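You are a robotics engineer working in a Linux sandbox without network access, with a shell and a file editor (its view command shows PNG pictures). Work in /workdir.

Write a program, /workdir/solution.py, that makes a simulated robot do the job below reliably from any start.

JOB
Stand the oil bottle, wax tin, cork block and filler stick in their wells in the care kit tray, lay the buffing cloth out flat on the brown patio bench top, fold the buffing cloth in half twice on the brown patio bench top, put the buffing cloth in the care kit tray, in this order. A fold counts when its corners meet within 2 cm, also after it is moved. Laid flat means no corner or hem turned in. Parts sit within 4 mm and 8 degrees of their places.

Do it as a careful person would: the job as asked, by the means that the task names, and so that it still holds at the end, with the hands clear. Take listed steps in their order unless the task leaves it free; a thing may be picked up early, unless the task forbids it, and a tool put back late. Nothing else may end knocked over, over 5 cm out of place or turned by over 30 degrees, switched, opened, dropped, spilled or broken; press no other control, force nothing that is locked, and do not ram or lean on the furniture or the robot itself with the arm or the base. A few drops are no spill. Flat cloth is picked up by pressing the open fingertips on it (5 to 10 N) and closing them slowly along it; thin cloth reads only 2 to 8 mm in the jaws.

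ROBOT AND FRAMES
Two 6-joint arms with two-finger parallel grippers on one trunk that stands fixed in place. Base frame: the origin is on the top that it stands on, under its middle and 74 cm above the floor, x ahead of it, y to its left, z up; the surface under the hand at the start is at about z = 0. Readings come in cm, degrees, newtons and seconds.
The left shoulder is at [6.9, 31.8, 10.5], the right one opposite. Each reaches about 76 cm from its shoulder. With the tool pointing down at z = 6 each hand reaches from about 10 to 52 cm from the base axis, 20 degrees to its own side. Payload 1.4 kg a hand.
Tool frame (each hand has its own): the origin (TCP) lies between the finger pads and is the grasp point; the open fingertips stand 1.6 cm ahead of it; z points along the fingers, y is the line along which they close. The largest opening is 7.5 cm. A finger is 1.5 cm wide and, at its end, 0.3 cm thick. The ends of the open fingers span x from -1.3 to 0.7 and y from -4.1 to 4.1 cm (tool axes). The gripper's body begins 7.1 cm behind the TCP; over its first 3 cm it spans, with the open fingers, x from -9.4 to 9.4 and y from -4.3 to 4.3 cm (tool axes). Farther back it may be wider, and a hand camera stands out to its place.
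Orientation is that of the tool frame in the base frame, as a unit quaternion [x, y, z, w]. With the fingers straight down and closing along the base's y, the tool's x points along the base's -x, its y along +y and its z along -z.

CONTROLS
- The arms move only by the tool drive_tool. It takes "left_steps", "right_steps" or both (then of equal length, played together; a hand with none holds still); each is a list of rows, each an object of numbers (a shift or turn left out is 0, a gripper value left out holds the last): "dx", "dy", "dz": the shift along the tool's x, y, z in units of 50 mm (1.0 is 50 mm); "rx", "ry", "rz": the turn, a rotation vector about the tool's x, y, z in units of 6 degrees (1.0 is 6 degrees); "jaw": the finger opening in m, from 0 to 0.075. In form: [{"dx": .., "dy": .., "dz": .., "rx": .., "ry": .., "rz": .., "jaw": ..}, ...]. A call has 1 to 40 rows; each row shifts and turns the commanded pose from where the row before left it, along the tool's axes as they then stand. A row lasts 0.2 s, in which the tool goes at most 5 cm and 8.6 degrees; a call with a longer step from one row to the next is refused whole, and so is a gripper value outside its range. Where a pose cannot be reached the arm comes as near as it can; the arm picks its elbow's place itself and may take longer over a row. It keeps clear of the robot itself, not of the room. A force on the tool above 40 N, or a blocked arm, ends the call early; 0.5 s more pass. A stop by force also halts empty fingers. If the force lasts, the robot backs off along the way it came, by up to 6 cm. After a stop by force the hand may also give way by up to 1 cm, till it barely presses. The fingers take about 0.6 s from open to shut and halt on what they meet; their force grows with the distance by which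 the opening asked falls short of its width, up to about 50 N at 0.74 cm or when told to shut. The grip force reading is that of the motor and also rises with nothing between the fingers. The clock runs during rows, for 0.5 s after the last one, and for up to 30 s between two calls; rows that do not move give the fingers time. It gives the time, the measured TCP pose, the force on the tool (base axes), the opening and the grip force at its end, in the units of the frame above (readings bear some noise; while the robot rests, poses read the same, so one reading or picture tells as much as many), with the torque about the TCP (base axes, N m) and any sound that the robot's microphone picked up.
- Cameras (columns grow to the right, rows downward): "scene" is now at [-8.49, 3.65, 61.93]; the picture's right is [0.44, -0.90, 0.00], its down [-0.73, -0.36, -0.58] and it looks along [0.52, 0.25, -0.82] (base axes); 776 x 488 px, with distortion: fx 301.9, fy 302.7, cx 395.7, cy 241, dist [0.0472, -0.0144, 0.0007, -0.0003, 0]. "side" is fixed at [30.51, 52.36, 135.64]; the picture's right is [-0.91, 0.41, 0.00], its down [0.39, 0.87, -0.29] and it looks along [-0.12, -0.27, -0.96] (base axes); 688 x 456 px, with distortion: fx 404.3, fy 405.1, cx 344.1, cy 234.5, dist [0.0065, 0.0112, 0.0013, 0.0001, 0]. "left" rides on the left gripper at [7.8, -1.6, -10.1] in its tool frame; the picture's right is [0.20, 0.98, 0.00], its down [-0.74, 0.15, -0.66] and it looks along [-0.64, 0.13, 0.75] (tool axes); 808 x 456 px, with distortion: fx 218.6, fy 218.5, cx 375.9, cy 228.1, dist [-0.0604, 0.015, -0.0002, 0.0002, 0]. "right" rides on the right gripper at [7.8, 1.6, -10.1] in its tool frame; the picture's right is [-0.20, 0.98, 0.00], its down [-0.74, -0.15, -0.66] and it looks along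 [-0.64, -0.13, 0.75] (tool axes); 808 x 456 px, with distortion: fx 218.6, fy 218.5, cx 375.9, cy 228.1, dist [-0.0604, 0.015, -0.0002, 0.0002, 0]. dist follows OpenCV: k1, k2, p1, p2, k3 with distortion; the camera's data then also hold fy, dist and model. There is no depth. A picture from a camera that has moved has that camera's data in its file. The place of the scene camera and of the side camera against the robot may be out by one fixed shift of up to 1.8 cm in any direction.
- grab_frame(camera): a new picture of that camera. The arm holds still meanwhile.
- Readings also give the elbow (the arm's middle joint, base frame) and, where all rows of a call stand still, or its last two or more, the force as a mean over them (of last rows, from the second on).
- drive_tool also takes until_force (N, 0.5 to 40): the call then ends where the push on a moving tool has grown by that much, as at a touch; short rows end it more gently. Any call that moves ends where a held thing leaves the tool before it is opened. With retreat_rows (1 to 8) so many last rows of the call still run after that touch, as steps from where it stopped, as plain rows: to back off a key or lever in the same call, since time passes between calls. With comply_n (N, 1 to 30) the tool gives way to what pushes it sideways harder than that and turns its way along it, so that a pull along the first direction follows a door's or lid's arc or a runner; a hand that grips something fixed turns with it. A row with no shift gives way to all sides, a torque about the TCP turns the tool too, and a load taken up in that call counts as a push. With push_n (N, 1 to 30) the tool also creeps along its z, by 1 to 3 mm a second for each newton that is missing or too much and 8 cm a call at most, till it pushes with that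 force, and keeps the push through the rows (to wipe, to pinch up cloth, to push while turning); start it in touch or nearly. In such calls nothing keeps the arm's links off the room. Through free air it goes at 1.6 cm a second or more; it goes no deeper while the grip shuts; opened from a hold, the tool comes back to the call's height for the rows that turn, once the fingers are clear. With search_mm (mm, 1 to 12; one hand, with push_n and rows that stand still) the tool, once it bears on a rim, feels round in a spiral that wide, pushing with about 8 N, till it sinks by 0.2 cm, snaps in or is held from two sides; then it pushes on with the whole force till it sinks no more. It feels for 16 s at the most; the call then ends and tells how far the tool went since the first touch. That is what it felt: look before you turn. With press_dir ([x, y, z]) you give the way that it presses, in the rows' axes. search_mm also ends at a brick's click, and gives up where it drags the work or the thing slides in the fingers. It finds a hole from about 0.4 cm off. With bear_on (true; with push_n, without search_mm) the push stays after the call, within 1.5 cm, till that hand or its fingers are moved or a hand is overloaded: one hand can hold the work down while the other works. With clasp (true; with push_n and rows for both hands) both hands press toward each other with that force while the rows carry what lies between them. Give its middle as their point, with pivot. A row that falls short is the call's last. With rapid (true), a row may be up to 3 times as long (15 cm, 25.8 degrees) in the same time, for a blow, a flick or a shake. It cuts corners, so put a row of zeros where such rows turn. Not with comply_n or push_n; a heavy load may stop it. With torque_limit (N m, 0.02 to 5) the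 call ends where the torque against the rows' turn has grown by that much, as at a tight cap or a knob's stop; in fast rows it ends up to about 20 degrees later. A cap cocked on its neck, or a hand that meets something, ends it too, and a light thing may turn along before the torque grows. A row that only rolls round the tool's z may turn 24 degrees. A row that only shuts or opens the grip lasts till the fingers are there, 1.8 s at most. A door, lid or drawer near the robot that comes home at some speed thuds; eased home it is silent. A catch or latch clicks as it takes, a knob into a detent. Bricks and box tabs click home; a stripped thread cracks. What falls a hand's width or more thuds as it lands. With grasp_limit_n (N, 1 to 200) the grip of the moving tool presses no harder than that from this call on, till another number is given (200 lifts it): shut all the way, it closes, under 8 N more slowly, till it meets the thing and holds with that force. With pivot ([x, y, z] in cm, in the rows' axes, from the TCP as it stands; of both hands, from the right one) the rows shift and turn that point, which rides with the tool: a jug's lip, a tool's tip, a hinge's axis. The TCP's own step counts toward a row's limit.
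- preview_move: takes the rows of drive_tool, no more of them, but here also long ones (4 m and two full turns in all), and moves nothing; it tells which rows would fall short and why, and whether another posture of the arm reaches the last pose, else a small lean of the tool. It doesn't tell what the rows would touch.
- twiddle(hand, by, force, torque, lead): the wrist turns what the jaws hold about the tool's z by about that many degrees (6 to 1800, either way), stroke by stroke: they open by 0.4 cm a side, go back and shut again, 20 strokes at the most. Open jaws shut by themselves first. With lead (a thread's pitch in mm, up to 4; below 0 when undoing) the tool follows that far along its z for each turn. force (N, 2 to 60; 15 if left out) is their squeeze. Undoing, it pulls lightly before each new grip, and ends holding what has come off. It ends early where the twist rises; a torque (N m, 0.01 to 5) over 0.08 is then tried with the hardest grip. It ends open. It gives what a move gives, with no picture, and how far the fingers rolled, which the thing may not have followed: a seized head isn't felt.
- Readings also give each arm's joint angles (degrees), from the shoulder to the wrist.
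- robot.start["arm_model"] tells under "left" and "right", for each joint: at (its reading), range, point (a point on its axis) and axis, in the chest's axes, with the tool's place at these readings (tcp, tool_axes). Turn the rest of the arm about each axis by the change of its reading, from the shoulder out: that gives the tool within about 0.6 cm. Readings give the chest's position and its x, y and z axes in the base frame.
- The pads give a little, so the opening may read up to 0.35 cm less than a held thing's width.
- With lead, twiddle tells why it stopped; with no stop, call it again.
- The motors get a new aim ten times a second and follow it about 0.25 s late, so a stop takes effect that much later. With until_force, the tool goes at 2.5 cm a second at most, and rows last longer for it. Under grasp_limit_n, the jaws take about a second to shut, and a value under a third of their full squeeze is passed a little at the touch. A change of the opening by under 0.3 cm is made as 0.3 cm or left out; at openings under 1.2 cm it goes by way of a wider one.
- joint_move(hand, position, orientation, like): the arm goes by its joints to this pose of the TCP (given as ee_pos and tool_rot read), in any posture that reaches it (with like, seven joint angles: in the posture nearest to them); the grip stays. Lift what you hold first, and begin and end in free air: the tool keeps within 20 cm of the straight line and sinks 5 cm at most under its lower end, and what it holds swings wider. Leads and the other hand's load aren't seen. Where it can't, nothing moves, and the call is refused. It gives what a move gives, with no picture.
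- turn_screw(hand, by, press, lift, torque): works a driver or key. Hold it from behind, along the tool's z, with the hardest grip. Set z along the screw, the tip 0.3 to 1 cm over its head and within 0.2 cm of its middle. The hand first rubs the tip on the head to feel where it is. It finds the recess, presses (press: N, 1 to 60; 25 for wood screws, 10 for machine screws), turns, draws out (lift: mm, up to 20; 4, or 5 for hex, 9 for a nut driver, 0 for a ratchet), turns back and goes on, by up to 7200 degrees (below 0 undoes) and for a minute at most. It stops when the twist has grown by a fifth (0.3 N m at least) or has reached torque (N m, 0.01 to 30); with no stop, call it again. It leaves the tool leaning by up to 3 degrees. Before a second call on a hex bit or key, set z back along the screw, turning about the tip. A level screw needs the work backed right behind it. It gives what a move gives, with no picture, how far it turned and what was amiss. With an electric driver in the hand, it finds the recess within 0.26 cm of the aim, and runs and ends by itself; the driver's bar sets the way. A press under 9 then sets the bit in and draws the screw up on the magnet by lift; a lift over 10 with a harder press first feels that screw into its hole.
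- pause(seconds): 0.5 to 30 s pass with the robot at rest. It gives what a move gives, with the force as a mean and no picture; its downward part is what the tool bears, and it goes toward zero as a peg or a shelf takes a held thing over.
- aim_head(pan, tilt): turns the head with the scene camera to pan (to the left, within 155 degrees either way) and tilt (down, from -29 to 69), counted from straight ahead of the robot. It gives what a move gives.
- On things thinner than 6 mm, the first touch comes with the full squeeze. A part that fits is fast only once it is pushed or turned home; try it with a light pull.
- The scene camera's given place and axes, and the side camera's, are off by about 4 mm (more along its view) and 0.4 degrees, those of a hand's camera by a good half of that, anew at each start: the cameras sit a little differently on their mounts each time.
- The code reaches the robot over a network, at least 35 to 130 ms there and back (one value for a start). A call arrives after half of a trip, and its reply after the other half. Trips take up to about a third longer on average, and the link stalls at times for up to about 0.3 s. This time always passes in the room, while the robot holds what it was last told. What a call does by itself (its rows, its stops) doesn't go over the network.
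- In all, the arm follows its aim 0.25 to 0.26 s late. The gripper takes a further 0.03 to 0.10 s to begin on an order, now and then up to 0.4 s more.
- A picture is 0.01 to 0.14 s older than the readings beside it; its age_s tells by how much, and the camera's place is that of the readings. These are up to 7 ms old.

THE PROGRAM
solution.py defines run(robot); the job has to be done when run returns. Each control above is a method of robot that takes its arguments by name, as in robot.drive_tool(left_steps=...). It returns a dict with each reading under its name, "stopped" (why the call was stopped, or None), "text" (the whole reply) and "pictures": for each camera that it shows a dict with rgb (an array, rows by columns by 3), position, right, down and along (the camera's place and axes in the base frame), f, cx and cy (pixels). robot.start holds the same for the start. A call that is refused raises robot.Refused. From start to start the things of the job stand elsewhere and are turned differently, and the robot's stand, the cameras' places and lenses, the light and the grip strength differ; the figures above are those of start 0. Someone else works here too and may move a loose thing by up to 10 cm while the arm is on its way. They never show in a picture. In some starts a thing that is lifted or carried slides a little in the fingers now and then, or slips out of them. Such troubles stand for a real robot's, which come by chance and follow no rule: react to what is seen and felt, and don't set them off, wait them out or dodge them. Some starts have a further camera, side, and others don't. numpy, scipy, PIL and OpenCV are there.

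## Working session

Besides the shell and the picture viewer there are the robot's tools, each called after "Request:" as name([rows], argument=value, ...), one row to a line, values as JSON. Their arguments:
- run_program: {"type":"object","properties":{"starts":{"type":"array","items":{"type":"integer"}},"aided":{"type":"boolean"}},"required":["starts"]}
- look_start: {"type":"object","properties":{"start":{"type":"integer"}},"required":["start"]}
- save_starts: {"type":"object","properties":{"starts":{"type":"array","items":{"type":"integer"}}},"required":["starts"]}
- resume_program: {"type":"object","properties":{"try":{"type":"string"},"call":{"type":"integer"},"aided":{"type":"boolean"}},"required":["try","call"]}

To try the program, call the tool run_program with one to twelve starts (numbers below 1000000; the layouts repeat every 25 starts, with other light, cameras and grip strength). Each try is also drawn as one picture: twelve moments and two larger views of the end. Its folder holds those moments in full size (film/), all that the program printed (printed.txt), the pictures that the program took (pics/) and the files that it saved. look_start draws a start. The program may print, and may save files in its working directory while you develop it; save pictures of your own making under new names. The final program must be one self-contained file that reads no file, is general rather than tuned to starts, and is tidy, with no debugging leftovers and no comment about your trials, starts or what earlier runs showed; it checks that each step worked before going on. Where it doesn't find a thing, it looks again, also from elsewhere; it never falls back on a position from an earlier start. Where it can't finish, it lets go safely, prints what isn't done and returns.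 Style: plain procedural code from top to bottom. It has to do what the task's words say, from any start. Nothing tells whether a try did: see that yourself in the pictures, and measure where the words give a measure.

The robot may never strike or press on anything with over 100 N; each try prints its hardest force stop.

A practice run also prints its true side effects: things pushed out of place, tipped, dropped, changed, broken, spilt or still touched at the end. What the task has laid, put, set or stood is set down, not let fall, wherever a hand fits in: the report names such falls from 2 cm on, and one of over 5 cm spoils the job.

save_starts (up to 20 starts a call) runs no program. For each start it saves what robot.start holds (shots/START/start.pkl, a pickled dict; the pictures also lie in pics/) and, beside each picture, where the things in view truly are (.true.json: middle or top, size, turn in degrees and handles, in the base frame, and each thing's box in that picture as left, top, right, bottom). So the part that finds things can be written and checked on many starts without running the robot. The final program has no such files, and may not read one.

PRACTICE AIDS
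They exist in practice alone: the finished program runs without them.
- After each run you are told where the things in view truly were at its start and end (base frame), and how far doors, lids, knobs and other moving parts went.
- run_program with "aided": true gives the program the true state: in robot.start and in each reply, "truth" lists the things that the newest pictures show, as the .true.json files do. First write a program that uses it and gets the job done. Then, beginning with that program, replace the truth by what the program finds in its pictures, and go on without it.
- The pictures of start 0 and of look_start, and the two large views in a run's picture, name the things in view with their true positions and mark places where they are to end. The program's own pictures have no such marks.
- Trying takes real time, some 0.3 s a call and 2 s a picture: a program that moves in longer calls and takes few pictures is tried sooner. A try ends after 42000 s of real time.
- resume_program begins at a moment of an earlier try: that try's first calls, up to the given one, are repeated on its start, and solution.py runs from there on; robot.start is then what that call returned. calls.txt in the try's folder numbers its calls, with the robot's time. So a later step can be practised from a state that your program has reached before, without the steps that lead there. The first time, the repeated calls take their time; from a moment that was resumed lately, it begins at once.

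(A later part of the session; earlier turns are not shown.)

```bash
cd /workdir; cat dev/src/64_stand.py; python3 - <<'E'
import cv2,numpy as np,glob
names="125_right 135_scene 140_left 148_left 150_left 162_left 172_left 181_left 191_left 203_left 213_left 221_left 237_scene 241_left 249_left 251_left 259_left 269_left 281_left 292_scene".split()
ims=[]
for n in names:
    im=cv2.imread(f'runs/222_start234/pics/{n}.png')
    if 'scene' in n:
        im=im[100:400,200:600]
    else:
        im=im[80:380,180:580]
    im=im.copy(); cv2.putText(im,n,(4,16),0,0.6,(255,255,255),2)
    ims.append(im)
rows=[np.hstack(ims[i:i+4]) for i in range(0,20,4)]
cv2.imwrite('dev/m3.png',np.vstack(rows))
E
```

```text
# --------------------------------------------------------------------------- standing the parts in their wells


def lift(job, hand, height):
    carry(job, {hand: [tip_of(tool(job, hand)) + height * UP]}, step=1.5)


def refit(job, view, part, place, shift, tilt, turn):
    """A part's pose and its agreement with a picture, searched about a place on the ground."""
    middle = place_points(place, UP * part.height / 2)
    return fit_part(job, view, part, place, (middle, np.eye(3)), (shift, shift, min(shift, 0.4), tilt, tilt, turn))


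def pick(job, part, plan):
    """Look at the part from just above it, grip it and lift it; gives its pose in the tool's frame.

    One that slides far down in the fingers could swing: the plan then is to put it back.
    """
    hand, opening = plan.hand, min(7.5, plan.span + min(GRIP_SLACK, 2 * part.size[-1]))
    ready = backed_off(grip_pose(part, plan.place, plan.spin, plan.pitch), plan.way_out)
    travel(job, {hand: backed_off(ready, 1)}, {hand: opening})
    come_to(job, {hand: ready})
    view = look(job, hand)
    place, agreement = max((refit(job, view, part, plan.place, shift, 0.5, 3) for shift in (0.4, 0.8)), key=lambda fit: fit[1])
    job.trace("hover", round(agreement, 2), place[0] - plan.place[0])
    if agreement < 0.45:
        raise Trouble(f"the {part.name} isn't where it was")
    pose = grip_pose(part, place, plan.spin, plan.pitch)
    come_to(job, {hand: backed_off(pose, 2.0)})
    come_to(job, {hand: pose})
    set_jaws(job, {hand: [plan.span + 0.6, plan.span + 0.6, 0]}, grasp_limit_n=GRIP_FORCE)
    if abs(width(job, hand) - plan.span) > 0.7:
        raise Trouble(f"the fingers missed the {part.name}")
    grip = compose(invert(tool(job, hand)), (place[0], place[1] @ rot_z(wrap(plan.spin, 90) * (len(part.size) == 2))))
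    grip[0][1] = 0
    del job.places[part.name]
    job.load[hand] = place_points(grip, part_hull(part))
    lift(job, hand, 4.5)
    held = see_held(job, hand, part, grip)
    if (held[0] - grip[0])[2] > 1.3 and place[1][2, 2] > 0.99:
        plan.goal, plan.goal_axes = place, pose[1]
    return held


def see_held(job, hand, part, grip):
    """The pose of a held part in the tool's frame: near to what it was, unless it has clearly slid or swung."""
    view, frame = look(job, hand), tool(job, hand)
    pads = backed_off(frame, -0.5)[0], rot_z(heading(frame[1][:, 1]) - 90)
    colours, fits = bench_colours(job, view), []
    for drop, spread, doubt in ((0, (0.15, 0.1, 0.12, 0.6, 0.8, 1), 0), (0, (0.3, 0.18, 0.3, 1.2, 1.5, 1), 0.06),
                                (0, (0.2, 0.15, 0.9, 0.8, 1.5, 1), 0.1), (0, (0.2, 0.15, 0.2, 0.8, 12, 1), 0.18),
                                (part.height / 4, (0.3, 0.15, 0.7, 0.8, 3, 1), 0.12)):
        pose, agreement = fit_part(job, view, part, above(compose(frame, grip), -drop), pads, spread)
        fits.append((pose, agreement, agreement + likeness(job, view, colours, part, pose[0][None], pose[1], 1)[0] - doubt))
    pose, agreement, _ = max(fits, key=lambda fit: fit[2])
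    job.trace("held", np.array([fit[2] for fit in fits]), place_points(invert(frame), pose[0]) - grip[0], rotvec(frame[1].T @ pose[1] @ grip[1].T))
    if agreement < 0.34 or width(job, hand) < part.size[-1]:
        raise Trouble(f"the {part.name} doesn't show between the fingers")
    grip = compose(invert(frame), pose)
    job.load[hand] = place_points(grip, part_hull(part))
    return grip


def see_seat(job, hand, part, grip):
    """Where a held part's seat is by the hand's camera, in that arm's own reckoning."""
    view = look(job, hand)
    hide_part(view, part, compose(tool(job, hand), grip))
    for other in PARTS:
        if other.name in job.places:
            hide_part(view, other, job.places[other.name])
    believed = view.pose
    if not fit_to_tray(view, job.tray, (0.5, 0.7)):
        raise Trouble("the tray isn't where it was")
    return compose(believed, compose(invert(view.pose), seat_pose(job, part)))


def release(job, plan):
    """Open the fingers a little and back off from the part that they held."""
    hand, pose = plan.hand, tool(job, plan.hand)
    set_jaws(job, {hand: [plan.span + RELEASE_SLACK] * 3})
    job.load[hand] = np.zeros((0, 3))
    glide(job, {hand: [backed_off(pose, plan.way_out)]}, 1.0)


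def tool_over(part, goal, grip, axes):
    """The tool's pose that puts a part, held with this grip, at a goal, with the tool as near to these axes as can be."""
    turn = heading(goal[1].T @ axes[:, 1]) - heading(grip[1][1])
    turn = turn if len(part.size) == 1 else 180 * round(turn / 180)
    return compose((goal[0], goal[1] @ rot_z(turn)), invert(grip))


def set_down(job, part, plan, grip):
    """Put a held part down on the bench."""
    hand = plan.hand
    travel(job, {hand: above(tool_over(part, plan.goal, grip, plan.goal_axes), 5)})
    pose = tool_over(part, plan.goal, see_held(job, hand, part, grip), plan.goal_axes)
    come_to(job, {hand: above(pose, 1.5)})
    glide(job, {hand: [above(pose, -0.6)]}, 0.8)
    release(job, plan)
    job.places[part.name] = plan.goal


def lower(job, hand, pose):
    """Take a part down to its seat, circling a little if it bears on the rim; tells whether it got there."""
    def height():
        job.trace("down", tool(job, hand)[0] - pose[0])
        return (tool(job, hand)[0] - pose[0])[2]

    glide(job, {hand: [above(pose, 0.4)]}, 0.6)
    for radius in (0.3, 0.5, 0.62, 0.75, 0.9):
        if height() > 1.1:
            ring = [at_height(radius * direction(angle), 0.3) for angle in range(0, 360, 45)] + [0.3 * UP]
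            follow(job, {hand: [must_reach(job, hand, (pose[0] + offset, pose[1])) for offset in ring]})
    if height() < 1.35:
        glide(job, {hand: [above(pose, -0.4)]}, 0.6)
    return height() < 0.5


def insert(job, part, plan, grip):
    """Bring a held part over its well, line the two up by the hand's camera and lower it in."""
    hand, lip = plan.hand, RACK_TOP - TRAY_FLOOR
    for short, high in ((12, 6), (16, 8), (8, 8), (14, 8)):
        # The grip is checked short of the well, whose rim could be taken for the part's foot.
        position, axes = above(tool_over(part, plan.goal, grip, plan.goal_axes), high)
        travel(job, {hand: within_reach(job, hand, (position - at_height(short * direction(bearing(hand, position)), 0), axes))})
        grip = see_held(job, hand, part, grip)
        travel(job, {hand: above(tool_over(part, plan.goal, grip, plan.goal_axes), 5)})
        for height in (lip + 1.6, lip + 0.7, lip + 0.5, None):
            seat = see_seat(job, hand, part, grip)
            pose = tool_over(part, seat, grip, plan.goal_axes)
            off = place_points(invert(seat), compose(tool(job, hand), grip)[0])
            job.trace("off", off, rotvec(seat[1].T @ tool(job, hand)[1] @ grip[1]))
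            if height is None or (norm(off[:2]) < 0.16 and off[2] < lip + 1.0):
                break
            come_to(job, {hand: above(pose, height)})
        if lower(job, hand, pose):
            release(job, plan)
            job.places[part.name] = seat_pose(job, part)
            return
        lift(job, hand, 6)
    raise Trouble(f"the {part.name} doesn't go into its well")


def follow_tray(job, view):
    """Keep track of the tray, should it have been moved."""
    for part in PARTS:
        if part.name in job.places:
            hide_part(view, part, job.places[part.name])
    view.hidden |= cv2.dilate(yellowness(view), np.ones((7, 7))) > 0.9
    seen_from = view.pose
    match = fit_to_tray(view, job.tray, (0.5, 0.5), (6, 4, 3, 2))
    view.pose = seen_from
    tray = tray_in_view(match, job.tray) if match else spot_tray(view)
    view.hidden[:] = False
    if not tray:
        raise Trouble("the tray isn't in sight")
    job.trace("tray", tray[0] - job.tray[0])
    for part in PARTS:
        if part.name in job.places and is_seated(job, part):
            job.places[part.name] = compose(tray, compose(invert(job.tray), job.places[part.name]))
    job.tray = tray


def find_part(job, view, part):
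    """A part's pose in a picture: where it was last known, else in its well or perched on the rim, else anywhere; or None."""
    seat, colours = seat_pose(job, part), bench_colours(job, view)
    for guess in filter(None, (job.places.get(part.name), seat)):
        fits, perches = [], [(1, (0.3, 10, 5), 0.22), (1.5, (0.3, 5, 5), 0.22)] if norm(guess[0] - seat[0]) < 0.6 else []
        for rise, spread, doubt in [(0, (0.15, 0.5, 2), 0)] + perches:
            place, agreement = refit(job, view, part, above(guess, rise), *spread)
            score = likeness(job, view, colours, part, place[0][None], place[1], 1)[0]
            job.trace("known", part.name, rise, round(agreement, 2), round(score, 2))
            if agreement > 0.5 and score > 0.25:
                fits.append((agreement + score - doubt, place))
            elif not rise:
                fits.append((agreement + score, None))
        place = max(fits, key=lambda fit: fit[0])[1]
        if place:
            return place
    return spot_part(job, view, part) or (spot_part(job, view, part, lying=True) if len(part.size) == 1 else None)


def survey(job, needed):
    """Look where the tray and the parts are now; if the needed one doesn't show, look from elsewhere."""
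    park(job)
    view = look_towards(job, (42, 10))
    follow_tray(job, view)
    places = {part.name: find_part(job, view, part) for part in PARTS}
    for target in ((35, -25), (35, 35)):
        places[needed.name] = places[needed.name] or find_part(job, look_towards(job, target), needed)
    job.places = {name: place for name, place in places.items() if place}
    if needed.name not in job.places:
        raise Trouble(f"the {needed.name} isn't in sight")


def let_go_safely(job, plan):
    """After a mishap, put down what the hand still holds on a free spot, and get the hand clear."""
    hand = plan.hand
    for spot in [*free_spots(job)] * 2:
        with contextlib.suppress(Trouble):
            if len(job.load[hand]) and width(job, hand) > 1:
                lift(job, hand, max(1, 11 - tip_of(tool(job, hand))[2]))
                axes = rot_z(bearing(hand, spot) - bearing(hand, tool(job, hand)[0])) @ tool(job, hand)[1]
                load = job.load[hand] @ axes.T
                pose = spot - at_height(load.mean(0), load[:, 2].min()), axes
                travel(job, {hand: within_reach(job, hand, above(pose, 5))})
                carry(job, {hand: [tip_of(above(pose, -0.6))]}, {hand: axes}, 0.8)
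            job.load[hand] = np.zeros((0, 3))
            set_jaws(job, {hand: [max(width(job, hand), min(7.5, plan.span + RELEASE_SLACK))] * 3})
            return carry(job, {hand: [tip_of(backed_off(tool(job, hand), plan.way_out))]}, step=1.5)
    raise Trouble(f"the {hand} hand doesn't get clear")


def stand_in_well(job, part):
    """Move a part till it is seen to stand in its well."""
    problem, job.failed_plans = "it keeps coming out", []
    for _ in range(12):
        plan = None
        try:
            survey(job, part)
            if is_seated(job, part):
                return
            plan = plan_part(job, part)
            job.trace("plan", part.name, plan.goal[0], plan.hand, round(plan.cost, 1), plan.pitch, plan.spin, plan.span, plan.place[0], plan.place[1][:, 2])
            grip = pick(job, part, plan)
            (insert if norm(plan.goal[0] - seat_pose(job, part)[0]) < 1 else set_down)(job, part, plan, grip)
        except Trouble as trouble:
            job.trace("TROUBLE", trouble)
            problem = trouble
            if plan:
                job.failed_plans.append(plan)
                let_go_safely(job, plan)
    raise Trouble(f"the {part.name} isn't in its well: {problem}")
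```

View /workdir/dev/m3.png

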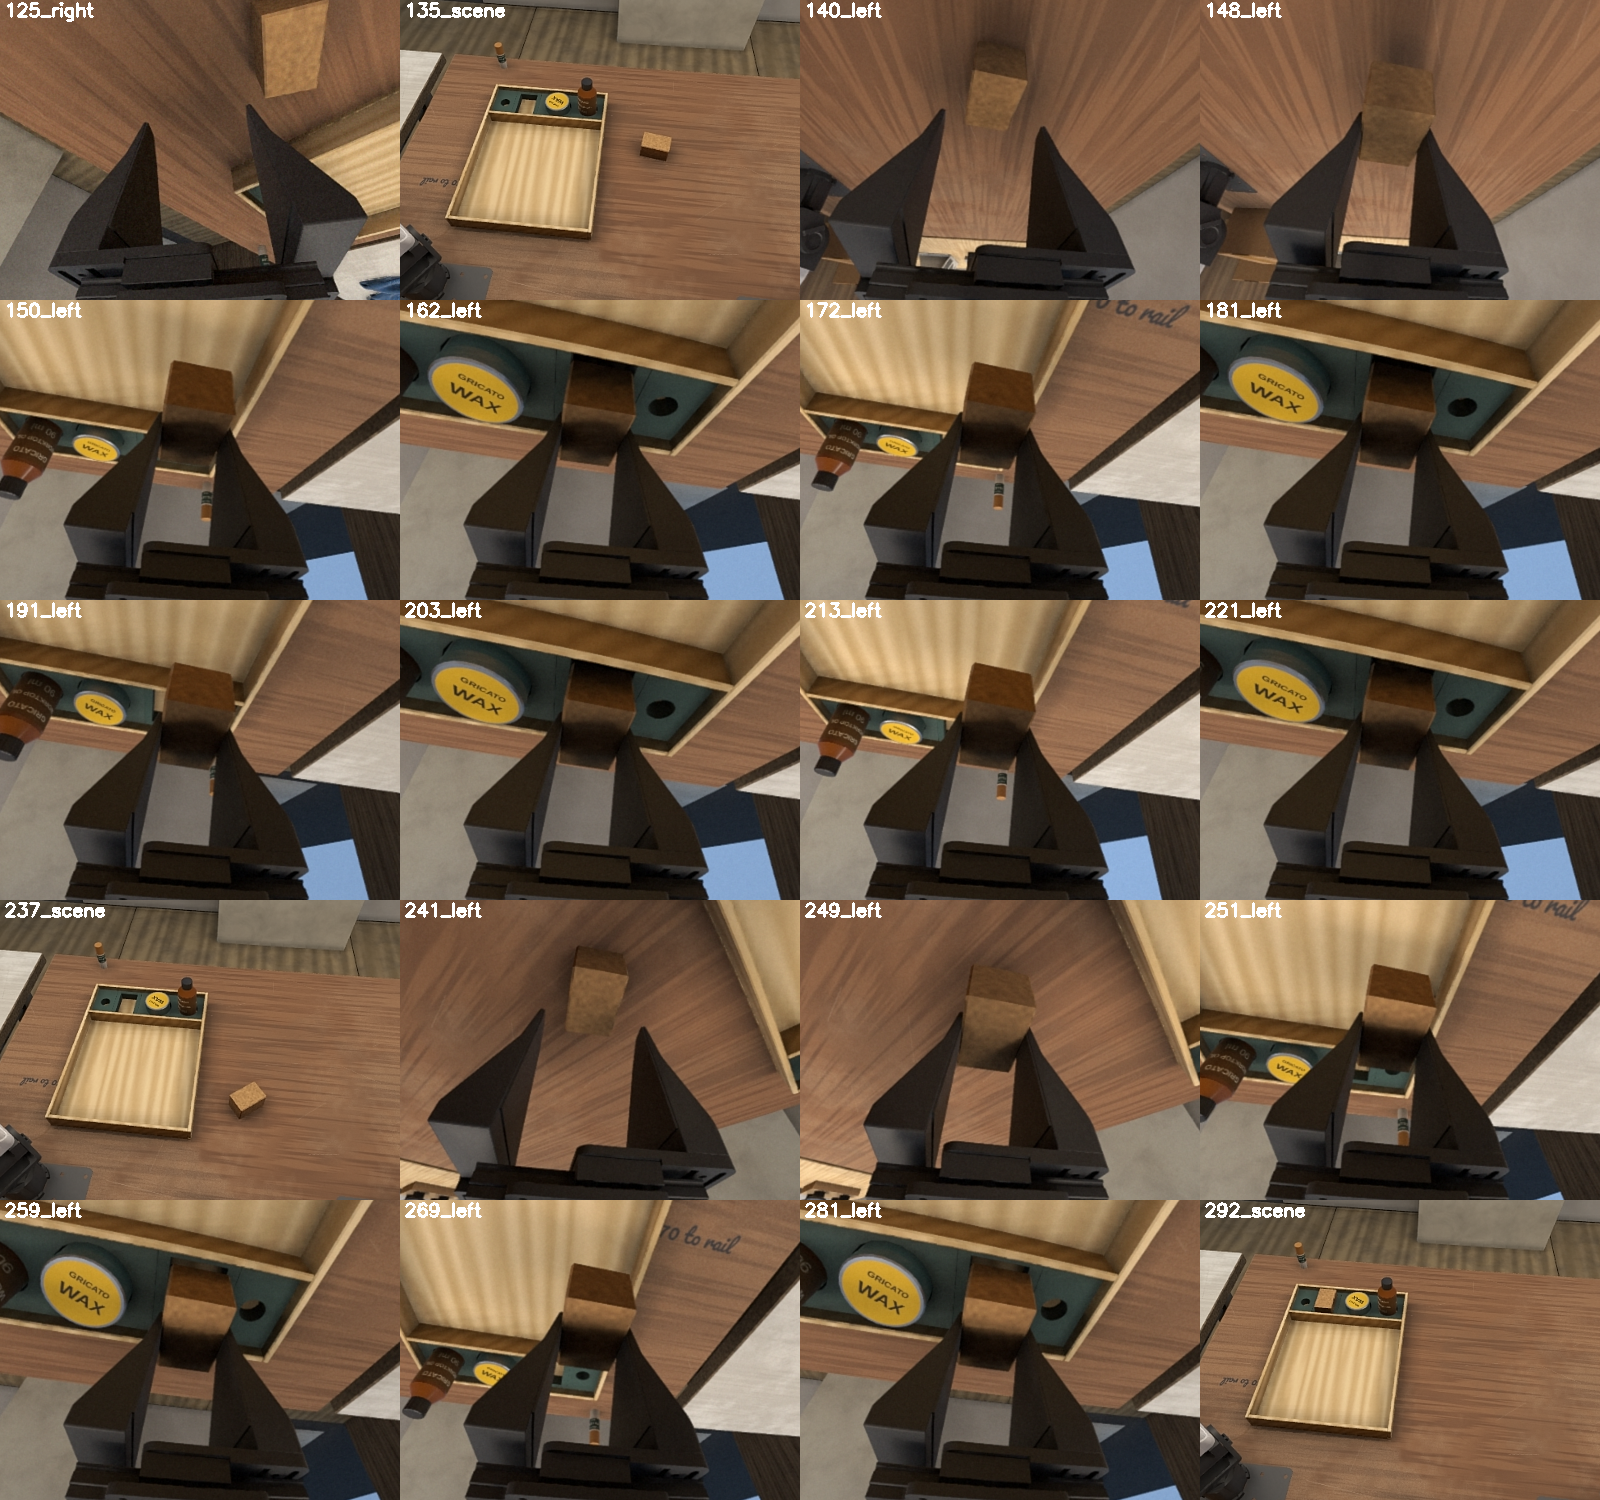

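```bash
cd /workdir; python3 - <<'E'
import cv2,numpy as np,glob
a=cv2.imread('runs/222_start234/pics/125_right.png')
b=cv2.imread('runs/222_start234/pics/120_scene.png')
c=cv2.imread('runs/222_start234/pics/135_scene.png')
def z(im): return cv2.resize(im[170:320,360:562],None,fx=4,fy=4,interpolation=cv2.INTER_CUBIC)
top=np.hstack([z(b),z(c)])
bot=cv2.resize(a,None,fx=2,fy=2,interpolation=cv2.INTER_CUBIC)
cv2.imwrite('dev/m3.png',np.vstack([top,bot]))
E
cat dev/src/60_part_sight.py dev/src/62_parts.py
```

```text
# --------------------------------------------------------------------------- seeing the parts


def band_normals(part, band, normals):
    """The normals of one band of a part's profile, for the normals of its outline."""
    (share, z, _), (next_share, next_z, _) = part.profile[band:band + 2]
    out, up = unit((next_z - z, (share - next_share) * part.size[-1]))
    return np.c_[normals * out, np.full(len(normals), up)]


def part_surface(part):
    """Points on a part's coloured bands, with their normals, bands and colours."""
    ring, normals = outline(part.size, spacing=1.0)
    patches = []
    for band, ((share, z, colour), (next_share, next_z, _)) in enumerate(zip(part.profile, part.profile[1:])):
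        for t in (0.2, 0.5, 0.8) * (colour is not None):
            points = np.c_[ring * (share + t * (next_share - share)), np.full(len(ring), z + t * (next_z - z))]
            patches.append((points, band_normals(part, band, normals), np.full(len(ring), band), [colour] * len(ring)))
    return [np.concatenate(column) for column in zip(*patches)]


def part_edges(part, eye):
    """Points and tangents of the edges of a part that show to an eye in its own frame."""
    ring, normals = outline(part.size, spacing=0.3)
    points, tangents, under = [], [], np.tile(-UP, (len(ring), 1))
    for band, ((share, z, _), (next_share, next_z, _)) in enumerate(zip(part.profile, part.profile[1:])):
        level, over = np.c_[ring * share, np.full(len(ring), z)], band_normals(part, band, normals)
        sight = (eye - level) / norm(eye)
        shows = np.maximum((sight * under).sum(1), (sight * over).sum(1)) > 0.15
        points.append(level[shows])
        tangents.append(np.c_[-normals[:, 1], normals[:, 0], np.zeros(len(ring))][shows])
        under = over
        if next_share != share:
            continue
        if len(part.size) == 2:
            sides = [signs * part.size for signs in np.array([(1, 1), (1, -1), (-1, 1), (-1, -1)])
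                     if np.any(signs * eye[:2] > np.add(part.size, 1))]
        else:
            angle = math.degrees(math.acos(min(1.0, share * part.size[0] / norm(eye[:2]))))
            sides = [share * part.size[0] * direction(heading(eye) + way * angle) for way in (1, -1) if angle > 40]
        for side in sides:
            points.append(np.array([at_height(side, height) for height in np.arange(z + 0.3, next_z - 0.2, 0.3)]))
            tangents.append(np.tile(UP, (len(points[-1]), 1)))
    return np.concatenate(points), np.concatenate(tangents)


def log_colours(view, sigma):
    """Brightness, red over green and green over blue, as logarithms."""
    r, g, b = cv2.split(np.log(smooth(view, sigma) + 10))
    return cv2.merge([(r + 2 * g + b) / 4, r - g, g - b])


def bench_colours(job, view):
    """The picture's colours against those of the bare bench in it."""
    image = log_colours(view, 0.7)
    ground = grid_points((16, 54), (-45, 38), 1.5).reshape(-1, 3)
    pixels = project(view, ground[~inside(np.add(TRAY_HALF, 3), (0, 0), place_points(invert(job.tray), ground))])
    colours = sample(image, pixels[visible(view, pixels)])
    return image - np.median(colours if len(colours) else image.reshape(-1, 3), axis=0)


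def ground_level(job, points):
    """The height of what lies under points: the bench, the tray's floor, its rack or its walls."""
    local = place_points(invert(job.tray), points)
    return np.select([inside(BAY_HALF, BAY_CENTRE, local), inside(RACK_HALF, RACK_CENTRE, local), inside(TRAY_HALF, (0, 0), local)],
                     [TRAY_FLOOR, RACK_TOP, TRAY_HEIGHT], 0.0)


def in_sight(job, view, points):
    """Which points show in a picture, hidden neither by the hand nor by the tray."""
    eye, level = view.pose[0], ground_level(job, points)
    at_rim = eye + (points - eye) * ((TRAY_HEIGHT - eye[2]) / np.minimum(points[..., 2:] - eye[2], -1e-3))
    clear = (points[..., 2] > TRAY_HEIGHT) | ((ground_level(job, at_rim) == level) & ((points[..., 2] > level) | (level < 1)))
    return visible(view, project(view, points)) & clear


def likeness(job, view, image, part, origins, axes, stride):
    """How much more the picture looks like the part than like the bench (-1 to 1), with the part at each origin."""
    points, normals, bands, colours = (column[::stride] for column in part_surface(part))
    points, normals = points @ axes.T + origins[:, None], normals @ axes.T
    sight = view.pose[0] - points
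    shows = ((sight * normals).sum(-1) > 0.25 * np.linalg.norm(sight, axis=-1)) & in_sight(job, view, points)
    shade, colours, loose = 1 - np.maximum(normals[:, 2:], 0), colours[:, :3], colours[:, 3:]
    spread = loose * ((0.14, 0.06, 0.08) + shade * (0.14, 0.02, 0.02) + np.abs(colours) * (0, 0.15, 0.25))
    seen = sample(image, project(view, points))
    match = np.exp(-0.5 * (((seen - colours - shade * SHADE) / spread) ** 2).sum(-1))
    match -= np.exp(-0.5 * ((seen / (0.14, 0.05, 0.06)) ** 2).sum(-1))
    return np.mean([(match * shows)[:, bands == band].sum(1) / (shows[:, bands == band].sum(1) + 0.5)
                    for band in set(bands)], axis=0)


def fit_part(job, view, part, pose, frame, spread):
    """Move a part's pose till its edges match the picture; gives it with the share of edges that agree.

    spread tells how far it may be shifted along and turned about each axis of the frame.
    """
    image, local, spread = smooth(view, 0.7), compose(invert(frame), pose), np.array(spread)

    def moved(change):
        return compose(frame, compose((change[:3], rot(change[3:])), local))

    points, tangents = part_edges(part, place_points(invert(pose), view.pose[0]))
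    along = project(view, place_points(pose, points + 0.02 * tangents)) - project(view, place_points(pose, points))
    across = 1.5 * along[:, ::-1] * (1, -1) / np.linalg.norm(along, axis=1)[:, None]
    tries = np.random.default_rng(0).normal(0, 1.2, (1500, 6)) * np.linspace(0, 1, 1500)[:, None] ** 0.2
    world = np.array([place_points(moved(change * spread), points) for change in tries])
    pixels = project(view, world)
    steps = np.linalg.norm(sample(image, pixels + across) - sample(image, pixels - across), axis=-1)
    scores = (np.tanh(steps / 25) * in_sight(job, view, world)).mean(1) - 0.004 * (tries ** 2).sum(1)
    fits = []
    for change in tries[np.argsort(-scores)[:4]] * spread:
        for reach in (4, 3, 2):
            pose = moved(change)
            points, tangents = part_edges(part, place_points(invert(pose), view.pose[0]))
            world, tangents = place_points(pose, points), tangents @ pose[1].T
            shows = in_sight(job, view, world)
            found, pixels, across = find_edges(view, image, world, tangents, np.cross(tangents, view.pose[0] - world), shows, reach)

            def misfit(x):
                off = ((project(view, place_points(moved(x), points[found])) - pixels) * across).sum(1)
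                return np.r_[off / np.hypot(1, 2 * off / reach), 2 * x / spread]

            fit = least_squares(misfit, change, max_nfev=8)
            change = fit.x
        fits.append((moved(change), np.count_nonzero(np.abs(fit.fun[:-6]) < 0.6) / max(30, shows.sum())))
    return max(fits, key=lambda fit: fit[1])


def part_hull(part):
    """Points all round a part, in its own frame."""
    ring = outline(np.add(part.size, 0.2), spacing=1.0)[0]
    return np.array([at_height(point, z) for point in ring for z in np.linspace(0, part.height, 4)])


def hide_part(view, part, pose):
    """Mark the pixels that a part covers."""
    pixels = project(view, place_points(pose, part_hull(part)))
    view.hidden = cv2.fillConvexPoly(view.hidden.astype(np.uint8), cv2.convexHull(pixels.astype(np.int32)), 1) > 0


def lying_pose(part, middle, yaw):
    """The pose of a round part that lies over this point of the ground, its top towards a heading."""
    axes = rot_z(yaw) @ rot_y(90)
    return middle + part.size[0] * UP - axes[:, 2] * part.height / 2, axes


def spot_part(job, view, part, lying=False):
    """The pose of a part anywhere in a picture, standing or lying, or None."""
    image, guesses = bench_colours(job, view), []
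    ground = grid_points((16, 64), (-50, 54), 0.6).reshape(-1, 3)
    ground[:, 2] = ground_level(job, ground)
    ground = ground[ground[:, 2] < TRAY_HEIGHT]
    for other in PARTS:
        if other is not part and other.name in job.places and is_seated(job, other):
            ground = ground[np.linalg.norm(ground - job.places[other.name][0], axis=1) > 3.5]
    for yaw in range(0, 360, 15) if lying else range(0, 180, 12 if len(part.size) == 2 else 180):
        offset, axes = lying_pose(part, np.zeros(3), yaw) if lying else (0, rot_z(yaw))
        near = ground[np.argsort(-likeness(job, view, image, part, ground + offset, axes, 7))[:60]] + offset
        near = (near[:, None] + grid_points((-0.2, 0.2), (-0.2, 0.2), 0.2).reshape(-1, 3)).reshape(-1, 3)
        scores = likeness(job, view, image, part, near, axes, 1)
        guesses += [(scores[k], (near[k], axes)) for k in np.argsort(-scores)[:200]]
    guesses.sort(key=lambda guess: -guess[0])
    fits = []
    while guesses and len(fits) < 3:
        score, pose = guesses[0]
        middle = place_points(pose, UP * part.height / 2)
        pose, agreement = fit_part(job, view, part, pose, (middle, np.eye(3)), (0.25, 0.25, 0.05, 0.3, 0.3, 5))
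        fits.append((score + agreement, pose))
        guesses = [guess for guess in guesses if norm(guess[1][0] - pose[0]) > 2]
    score, pose = max(fits, key=lambda fit: fit[0])
    job.trace("spot", part.name, lying, round(score, 2))
    return pose if score > part.sure else None
# --------------------------------------------------------------------------- planning how to move a part


def seat_pose(job, part):
    return compose(job.tray, (at_height(part.seat, TRAY_FLOOR), np.eye(3)))


def is_seated(job, part):
    place = job.places[part.name]
    return norm(place[0] - seat_pose(job, part)[0]) < 0.6 and place[1][2, 2] > math.cos(math.radians(7))


def above(pose, height):
    return pose[0] + height * UP, pose[1]


def backed_off(pose, distance):
    return pose[0] - distance * pose[1][:, 2], pose[1]


def grip_pose(part, place, spin, pitch):
    """The tool's pose with the middle of the pads on a part's axis; spin and pitch are in the part's own frame."""
    axes = attitude(spin, pitch)
    pad, lowest = axes @ (-0.3, 0, max(0.7, 2.05 - part.size[-1])), (finger_corners(1, 0) @ axes.T)[:, 2].min()
    return compose(place, (np.array([-pad[0], -pad[1], part.grip - lowest]), axes))


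def way_out(part, pitch):
    """How far the open hand has to back off from a grip to be clear of the part."""
    cosine, sine = np.abs(direction(pitch))
    return (part.height - part.grip) * cosine + part.size[0] * sine + 2.0


def best_grip(job, hand, part, place, side, pitch, slack):
    """The cost and spin of the roomiest grip on a part at a place, of those that the arm can take and lift.

    side tells across which of a block's sides the jaws close, slack how much wider than the part they open.
    """
    askew = (0, 12, -12) if slack > RELEASE_SLACK else (0,)
    spins = [(spin, 0) for spin in range(0, 360, 12)] if len(part.size) == 1 else [
        (90 * side + turn + off, abs(off) / 2) for turn in (0, 180) for off in askew]
    opening, options = min(7.5, 2 * part.size[-1 - side] + slack), []
    for spin, cost in spins:
        pose = grip_pose(part, place, spin, pitch)
        poses = [pose, (pose[0] + at_height(direction(bearing(hand, pose[0])), 5), pose[1]),
                 *(backed_off(pose, share * way_out(part, pitch)) for share in (0.5, 1))]
        lowest = min(place_points(pose, finger_corners(way, opening))[:, 2].min() for way in (1, -1))
        if lowest > ground_level(job, pose[0]) % TRAY_HEIGHT - 0.25 and all(joints_for(job, hand, pose, 5) is not None for pose in poses):
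            room = clearance(job, hand, poses, opening).min()
            if room > 0.05:
                tilt, roll = math.degrees(math.acos(min(1.0, -pose[1][2, 2]))), joints_for(job, hand, pose)[5]
                options.append((cost + 4 / min(room + 0.6, 3) + (roll / 70) ** 2 + (tilt / 23) ** 2, spin))
    return min(options, default=(math.inf, None))


def plan_move(job, part, place, goals):
    """The easiest way for one hand to take a part from its place to one of these poses, or None."""
    plans = []
    pitches = range(-20, 45, 4) if place[1][2, 2] > 0.7 else [way * pitch for way in (1, -1) for pitch in range(42, 133, 6)]
    for hand, side, pitch in itertools.product(HANDS, range(len(part.size)), pitches):
        cost, spin = best_grip(job, hand, part, place, side, pitch, min(GRIP_SLACK, 2 * part.size[-1]))
        for goal in goals if spin is not None else ():
            goal_cost, goal_spin = best_grip(job, hand, part, goal, side, pitch, RELEASE_SLACK)
            if goal_spin is not None:
                tried = sum(old.hand == hand and abs(old.pitch - pitch) < 5 for old in job.failed_plans)
                plans.append(SimpleNamespace(
                    cost=cost + goal_cost + side + 1.5 * tried, hand=hand, span=2 * part.size[-1 - side],
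                    place=place, spin=spin, pitch=pitch,
                    goal=goal, goal_axes=grip_pose(part, goal, goal_spin, pitch)[1], way_out=way_out(part, pitch)))
    return min(plans, key=lambda plan: plan.cost, default=None)


def free_spots(job):
    """Points of the bench with much room round them, near enough for both arms."""
    spots = grid_points((24, 38), (-21, 0), 3).reshape(-1, 3)
    room = np.min([distance_to(thing, spots) for thing in obstacles(job)], axis=0)
    return spots[np.argsort(np.linalg.norm(spots - ARM_BASE["left"], axis=1) - 4 * np.minimum(room, 9))[:2]]


def plan_part(job, part):
    """The next move for a part: into its well if that is easy, else to a handier place on the bench."""
    place = job.places.pop(part.name)
    plan = plan_move(job, part, place, [seat_pose(job, part)]) if place[1][2, 2] > 0.7 else None
    spots = free_spots(job)
    if not plan or plan.cost > 11.5 and np.linalg.norm(spots - place[0], axis=1).min() > 4:
        turns = (0,) if len(part.size) == 1 else (0, 45, -45)
        plan = (plan_move(job, part, place, [(spot, rot_z(bearing("left", spot) + turn)) for spot in spots for turn in turns]) or plan
                or plan_move(job, part, place, [lying_pose(part, spots[0], yaw) for yaw in (30, 210)]))
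    job.places[part.name] = place
    if not plan:
        raise Trouble("it is out of reach")
    return plan
```

View /workdir/dev/m3.png

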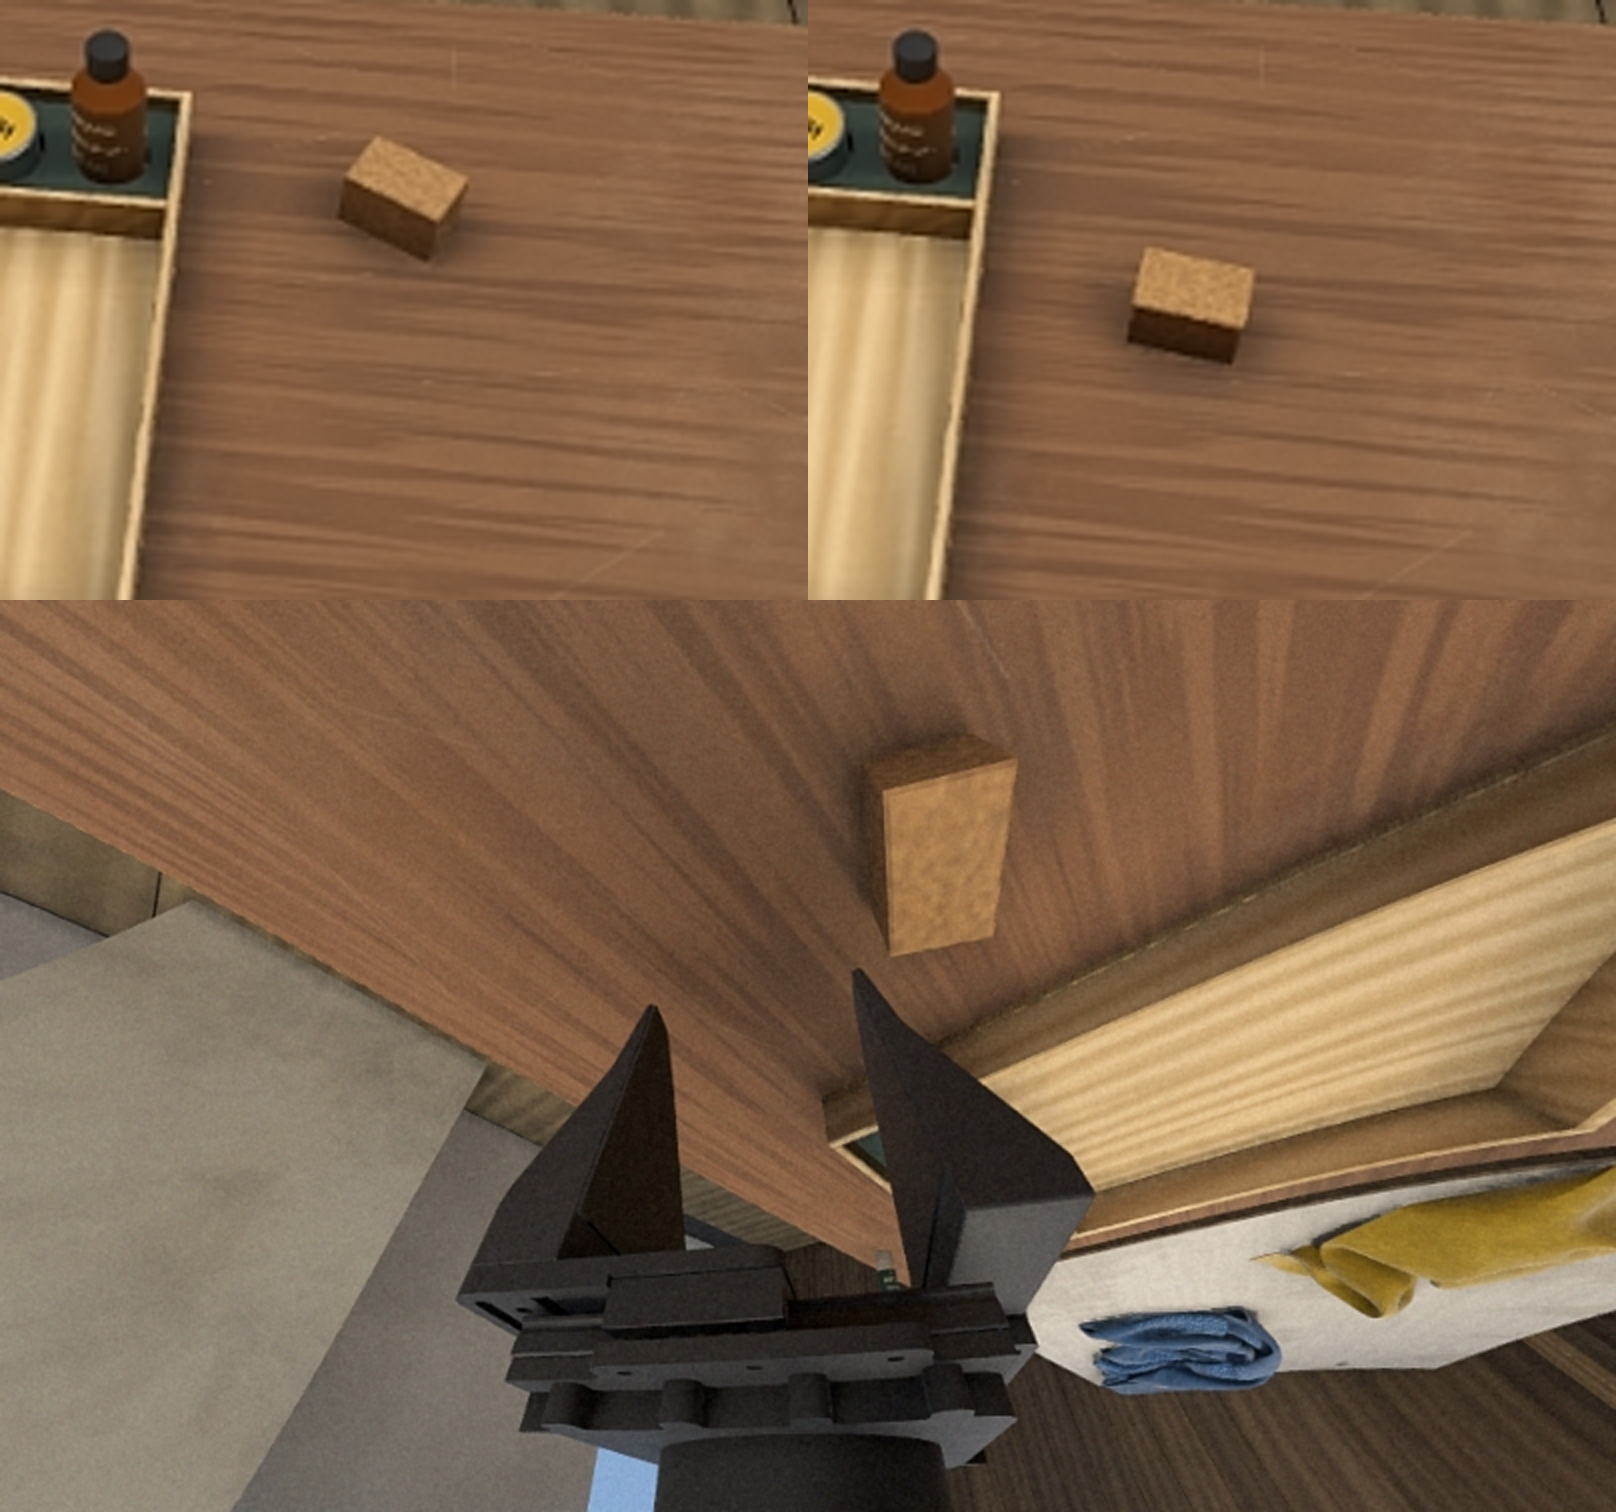

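```bash
cd /workdir; cat > solution.py <<'E'
def run(robot):
    for cam in ("scene", "left"):
        r = robot.grab_frame(camera=cam)
        for t in r["truth"]:
            if any(k in str(t.get("name", "")) for k in ("cork", "tray")):
                print(cam, t)
    print({k: v for k, v in r.items() if k.startswith("left_")})
E
sed -n 1,84p dev/src/00_head.py
```

```text
"""Stock the care kit tray: stand four parts in their wells, then flatten, fold and stow the cloth.

Lengths are in cm and angles in degrees, in the robot's base frame unless said otherwise.
"""
import contextlib
import itertools
import math
import re
from types import SimpleNamespace

import cv2
import numpy as np
from scipy import ndimage
from scipy.optimize import least_squares
from scipy.spatial.transform import Rotation

HANDS = ("left", "right")
UP = np.array([0.0, 0.0, 1.0])
DOWN = np.diag([-1.0, 1.0, -1.0])

# The arms: pan, shoulder, elbow, wrist pitch, wrist side and roll.
ARM_BASE = {"left": np.array([6.0, 30.0, 10.5]), "right": np.array([6.0, -30.0, 10.5])}
SHOULDER_OUT, UPPER_ARM, WRIST_LINK = 2.0, 26.4, 7.4
FOREARM = np.array([24.5, 0.0, 6.0])
TOOL_OFFSET = np.array([4.4, 0.0, 16.63])
FINGERTIP = np.array([0.1, 0.0, 1.6])
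JOINT_LOW = np.array([-148.0, -88.0, -68.0, -178.0, -88.0, -118.0])
JOINT_HIGH = np.array([148.0, 118.0, 57.0, -2.0, 88.0, 118.0])
STRETCHED = -46.0
# The room that the arms keep between their generously drawn outlines: in general, and while they work hand in hand.
BERTH, CLOSE_BERTH = 1.2, -5.0
FRICTION_LAG = np.array([0.37, 1.12, 0.86, 0.78, 0.7, 0.74])
STIFFNESS = np.array([80.0, 80.0, 80.0, 10.0, 10.0, 10.0])
# How far out an arm may be: its joints' zeros, its base's place, and its camera's place and aim.
ERROR_SPREAD = np.array([1.5, 1.5, 2.0, 2.5, 2.5, 4.0] + [2.0] * 3 + [0.15] * 3 + [0.3] * 3)
# Tool poses from which a hand's camera sees the tray: offset from the tray, pitch, side tilt and roll.
CALIBRATION_VIEWS = {
    "left": (((0, 4, 20), 22, 0, 0), ((12, -4, 19), 27, 0, 0), ((8, 8, 19), 22, 0, -40),
             ((-2, -12, 20), 25, 0, 50), ((-6, 0, 18), 15, 20, 0)),
    "right": (((0, -14, 22), 35, 0, 0), ((-10, -14, 20), 22, 0, 0), ((-12, -8, 22), 30, 0, -40),
              ((6, -20, 20), 27, 0, 50), ((6, -24, 24), 35, 30, 40)),
}

# The tray, in its own frame: the origin is under its middle, x points to the rack with the wells.
TRAY_HALF, TRAY_HEIGHT, TRAY_FLOOR, RACK_TOP = (16.5, 12.8), 3.6, 0.6, 2.3
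BAY_CENTRE, BAY_HALF = np.array([-3.93, 0.0]), (11.94, 12.17)
RACK_CENTRE, RACK_HALF = np.array([12.2, 0.0]), (3.67, 12.17)
TRAY_WALLS = (((-16.19, 0), (0.31, 12.8)), ((8.27, 0), (0.26, 12.8)), ((16.19, 0), (0.31, 12.8)),
              ((0, -12.49), (16.5, 0.31)), ((0, 12.49), (16.5, 0.31)))

# Colours against the bench's, as logarithms (brightness when lit from above, red over green, green over blue),
# and how loosely they hold: steel mirrors what is round it.
AMBER, BROWN, BLACK = (-0.1, 0.2, 0.3, 1), (-0.1, 0.02, 0.13, 1), (-0.35, -0.25, -0.25, 1)
STEEL, YELLOW, CORK = (0.15, -0.22, -0.12, 2.2), (0.31, -0.07, 0.7, 1), (0.25, -0.03, 0.11, 1)
GREY, GREEN, ORANGE = (0.5, -0.19, -0.17, 1), (0.1, -0.3, -0.16, 1), (0.24, 0.02, 0.16, 1)
SHADE = np.array([-0.75, 0.07, 0.06])
# The parts in the order of the job. A size is a radius or two half sides; grip is how far above the foot
# the fingers end; sure is the score from which a sighting counts.
# A profile runs from the foot to the top's middle: share of the size, height, colour from there on.
PARTS = (
    SimpleNamespace(name="oil bottle", size=(1.95,), height=10.4, grip=4.0, sure=0.95, well=(2.08,), seat=np.array([12.28, -8.85]),
                    profile=((1, 0, BROWN), (1, 7.25, AMBER), (0.59, 8.55, BLACK), (0.59, 10.4, BLACK), (0, 10.4, None))),
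    SimpleNamespace(name="wax tin", size=(2.7,), height=3.8, grip=2.05, sure=1.0, well=(2.83,), seat=np.array([12.28, -2.23]),
                    profile=((1, 0, STEEL), (1, 3.8, None), (0.91, 3.8, YELLOW), (0, 3.8, None))),
    SimpleNamespace(name="cork block", size=(2.8, 1.8), height=3.8, grip=2.05, sure=1.25, well=(2.95, 1.95), seat=np.array([12.28, 5.02]),
                    profile=((1, 0, CORK), (1, 3.8, CORK), (0, 3.8, None))),
    SimpleNamespace(name="filler stick", size=(0.9,), height=6.8, grip=4.3, sure=1.05, well=(1.03,), seat=np.array([12.28, 9.84]),
                    profile=((1, 0, GREY), (1, 2.0, GREEN), (1, 4.35, ORANGE), (1, 6.8, ORANGE), (0, 6.8, None))),
)
GRIP_FORCE, GRIP_SLACK, RELEASE_SLACK = 40.0, 2.4, 1.0
CLOTH_STEPS = ("lay the cloth out flat", "fold it in half twice", "put it in the tray")
CLOTH_SIDE, FOLDED_SIDE, PINCH_OPENING, RIDGE_OPENING, ARCH_OPENING, SIDE_OPENING = 35.0, 17.5, 4.0, 4.4, 6.4, 4.5
# How much may seem to be missing at a corner that isn't turned in, from afar and from close by,
# and at corners that lie on each other; and how far apart those may seem to be.
CORNER_GAP, BLUNT_TIP, FANNED_GAP, FOLD_SLACK = 1.3, 0.47, 1.15, 1.9
# Where the halved cloth lies for the second fold, and how hard the fingers bear down to move more than its top layer.
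STRIP_PLACE, LAYERS_FORCE, SCOOP_FORCE = np.array([42.0, -19.0]), 12.0, 6.0
# How far the soft arms draw their fingertips in when they press.
PRESS_CREEP = 0.2
# How far from the middle of its fold, towards the loose corners, the folded cloth is carried.
FOLD_GRIP = 4.5
# How hanging cloth is brought down, in shares of the way and of the height: onto the bench, or over its edge.
SWOOP = (0, 0.11, 0.4, 0.69, 0.89, 0.99, 1), (1, 0.91, 0.74, 0.54, 0.3, 0.1, 0)
DRAG = (0, 0, 0.14, 0.55, 0.84, 1), (1, 0.33, 0.32, 0.26, 0.08, 0)
```

Request:
resume_program(try="222_start234", call=112, aided=true)

```text
start 234: the program ran to its end; ended at 194 s after 2 calls; force stops 0; side effects: none; picture: runs/223_start234/film.png
truly, at the start (base frame, cm): worktop oil bottle middle [54.4, 25.4, 5.2], turned -25.0 degrees; wax tin middle [54.9, 18.1, 1.9], turned 95.0 degrees; cork block middle [43.8, -7.7, 1.9], turned 152.0 degrees; filler stick middle [58.6, 31.2, 3.4], turned -152.0 degrees; buffing cloth middle [13.7, 60.1, 1.9], its own corners [[26.6, 63.6, 0.1], [14.1, 66.2, 0.1], [3.9, 66.8, 0.1], [7.7, 51.4, 0.2]], 22% lying open; brown patio bench top top [27.0, -15.0, 0.0], turned -90.0 degrees; care kit tray top [28.6, 17.0, 0.6], turned -90.0 degrees; care kit tray middle [32.5, 17.0, 1.8], turned 90.0 degrees
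truly, at the end (base frame, cm): worktop oil bottle middle [44.5, 8.3, 5.8], turned -37.0 degrees; wax tin middle [44.6, 14.9, 2.5], turned 59.0 degrees; cork block middle [36.5, -6.7, 1.8], turned 114.0 degrees; filler stick middle [58.6, 31.2, 3.4], turned -152.0 degrees; buffing cloth middle [13.7, 60.1, 1.9], its own corners [[26.6, 63.6, 0.1], [14.1, 66.2, 0.1], [3.9, 66.8, 0.1], [7.7, 51.4, 0.2]], 22% lying open; brown patio bench top top [27.0, -15.0, 0.0], turned -90.0 degrees; care kit tray top [28.5, 17.0, 0.6], turned -90.0 degrees; care kit carton middle [4.5, -61.0, 5.5], turned 96.0 degrees
scene {'name': 'cork block', 'centre': [36.5, -6.7, 1.8], 'size': [3.6, 5.6, 3.8], 'yaw': 114.0, 'tilt': 90, 'foot_top_z': [0.0, 3.6]}
scene {'name': 'care kit tray', 'top': [28.5, 17.0, 0.6], 'size': [24.0, 23.6], 'yaw': -90.0}
left {'name': 'cork block', 'centre': [36.5, -6.7, 1.8], 'size': [3.6, 5.6, 3.8], 'yaw': 114.0, 'tilt': 90, 'foot_top_z': [0.0, 3.6]}
left {'name': 'care kit tray', 'top': [28.5, 17.0, 0.6], 'size': [24.0, 23.6], 'yaw': -90.0}
{}
```

Request:
resume_program(try="222_start234", call=136, aided=true)

```text
start 234: the program ran to its end; ended at 238 s after 2 calls; force stops 0; side effects: ck block is still touched; picture: runs/224_start234/film.png
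truly, at the start (base frame, cm): worktop oil bottle middle [54.4, 25.4, 5.2], turned -25.0 degrees; wax tin middle [54.9, 18.1, 1.9], turned 95.0 degrees; cork block middle [43.8, -7.7, 1.9], turned 152.0 degrees; filler stick middle [58.6, 31.2, 3.4], turned -152.0 degrees; buffing cloth middle [13.7, 60.1, 1.9], its own corners [[26.6, 63.6, 0.1], [14.1, 66.2, 0.1], [3.9, 66.8, 0.1], [7.7, 51.4, 0.2]], 22% lying open; brown patio bench top top [27.0, -15.0, 0.0], turned -90.0 degrees; care kit tray top [28.6, 17.0, 0.6], turned -90.0 degrees; care kit tray middle [32.5, 17.0, 1.8], turned 90.0 degrees
truly, at the end (base frame, cm): worktop oil bottle middle [44.5, 8.3, 5.8], turned -37.0 degrees; wax tin middle [44.6, 14.9, 2.5], turned 59.0 degrees; cork block middle [45.2, 22.0, 4.1], turned 164.0 degrees; filler stick middle [58.6, 31.2, 3.4], turned -152.0 degrees; buffing cloth middle [13.7, 60.1, 1.9], its own corners [[26.6, 63.6, 0.1], [14.1, 66.2, 0.1], [3.9, 66.8, 0.1], [7.7, 51.4, 0.2]], 22% lying open; brown patio bench top top [27.0, -15.0, 0.0], turned -90.0 degrees; care kit tray top [28.5, 17.0, 0.6], turned -90.0 degrees; care kit tray middle [32.5, 17.0, 1.8], turned 90.0 degrees; care kit carton middle [4.5, -61.0, 5.5], turned 96.0 degrees
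scene {'name': 'cork block', 'centre': [45.2, 22.0, 4.1], 'size': [3.6, 5.6, 3.8], 'yaw': 164.0, 'tilt': 91, 'foot_top_z': [2.1, 6.1]}
scene {'name': 'care kit tray', 'top': [28.5, 17.0, 0.6], 'size': [24.0, 23.6], 'yaw': -90.0}
scene {'name': 'care kit tray', 'centre': [32.5, 17.0, 1.8], 'size': [25.6, 33.0, 3.6], 'yaw': 90.0, 'tilt': 0, 'foot_top_z': [0.0, 3.6]}
left {'name': 'cork block', 'centre': [45.2, 22.0, 4.1], 'size': [3.6, 5.6, 3.8], 'yaw': 164.0, 'tilt': 91, 'foot_top_z': [2.1, 6.1]}
left {'name': 'care kit tray', 'top': [28.5, 17.0, 0.6], 'size': [24.0, 23.6], 'yaw': -90.0}
left {'name': 'care kit tray', 'centre': [32.5, 17.0, 1.8], 'size': [25.6, 33.0, 3.6], 'yaw': 90.0, 'tilt': 0, 'foot_top_z': [0.0, 3.6]}
{}
```

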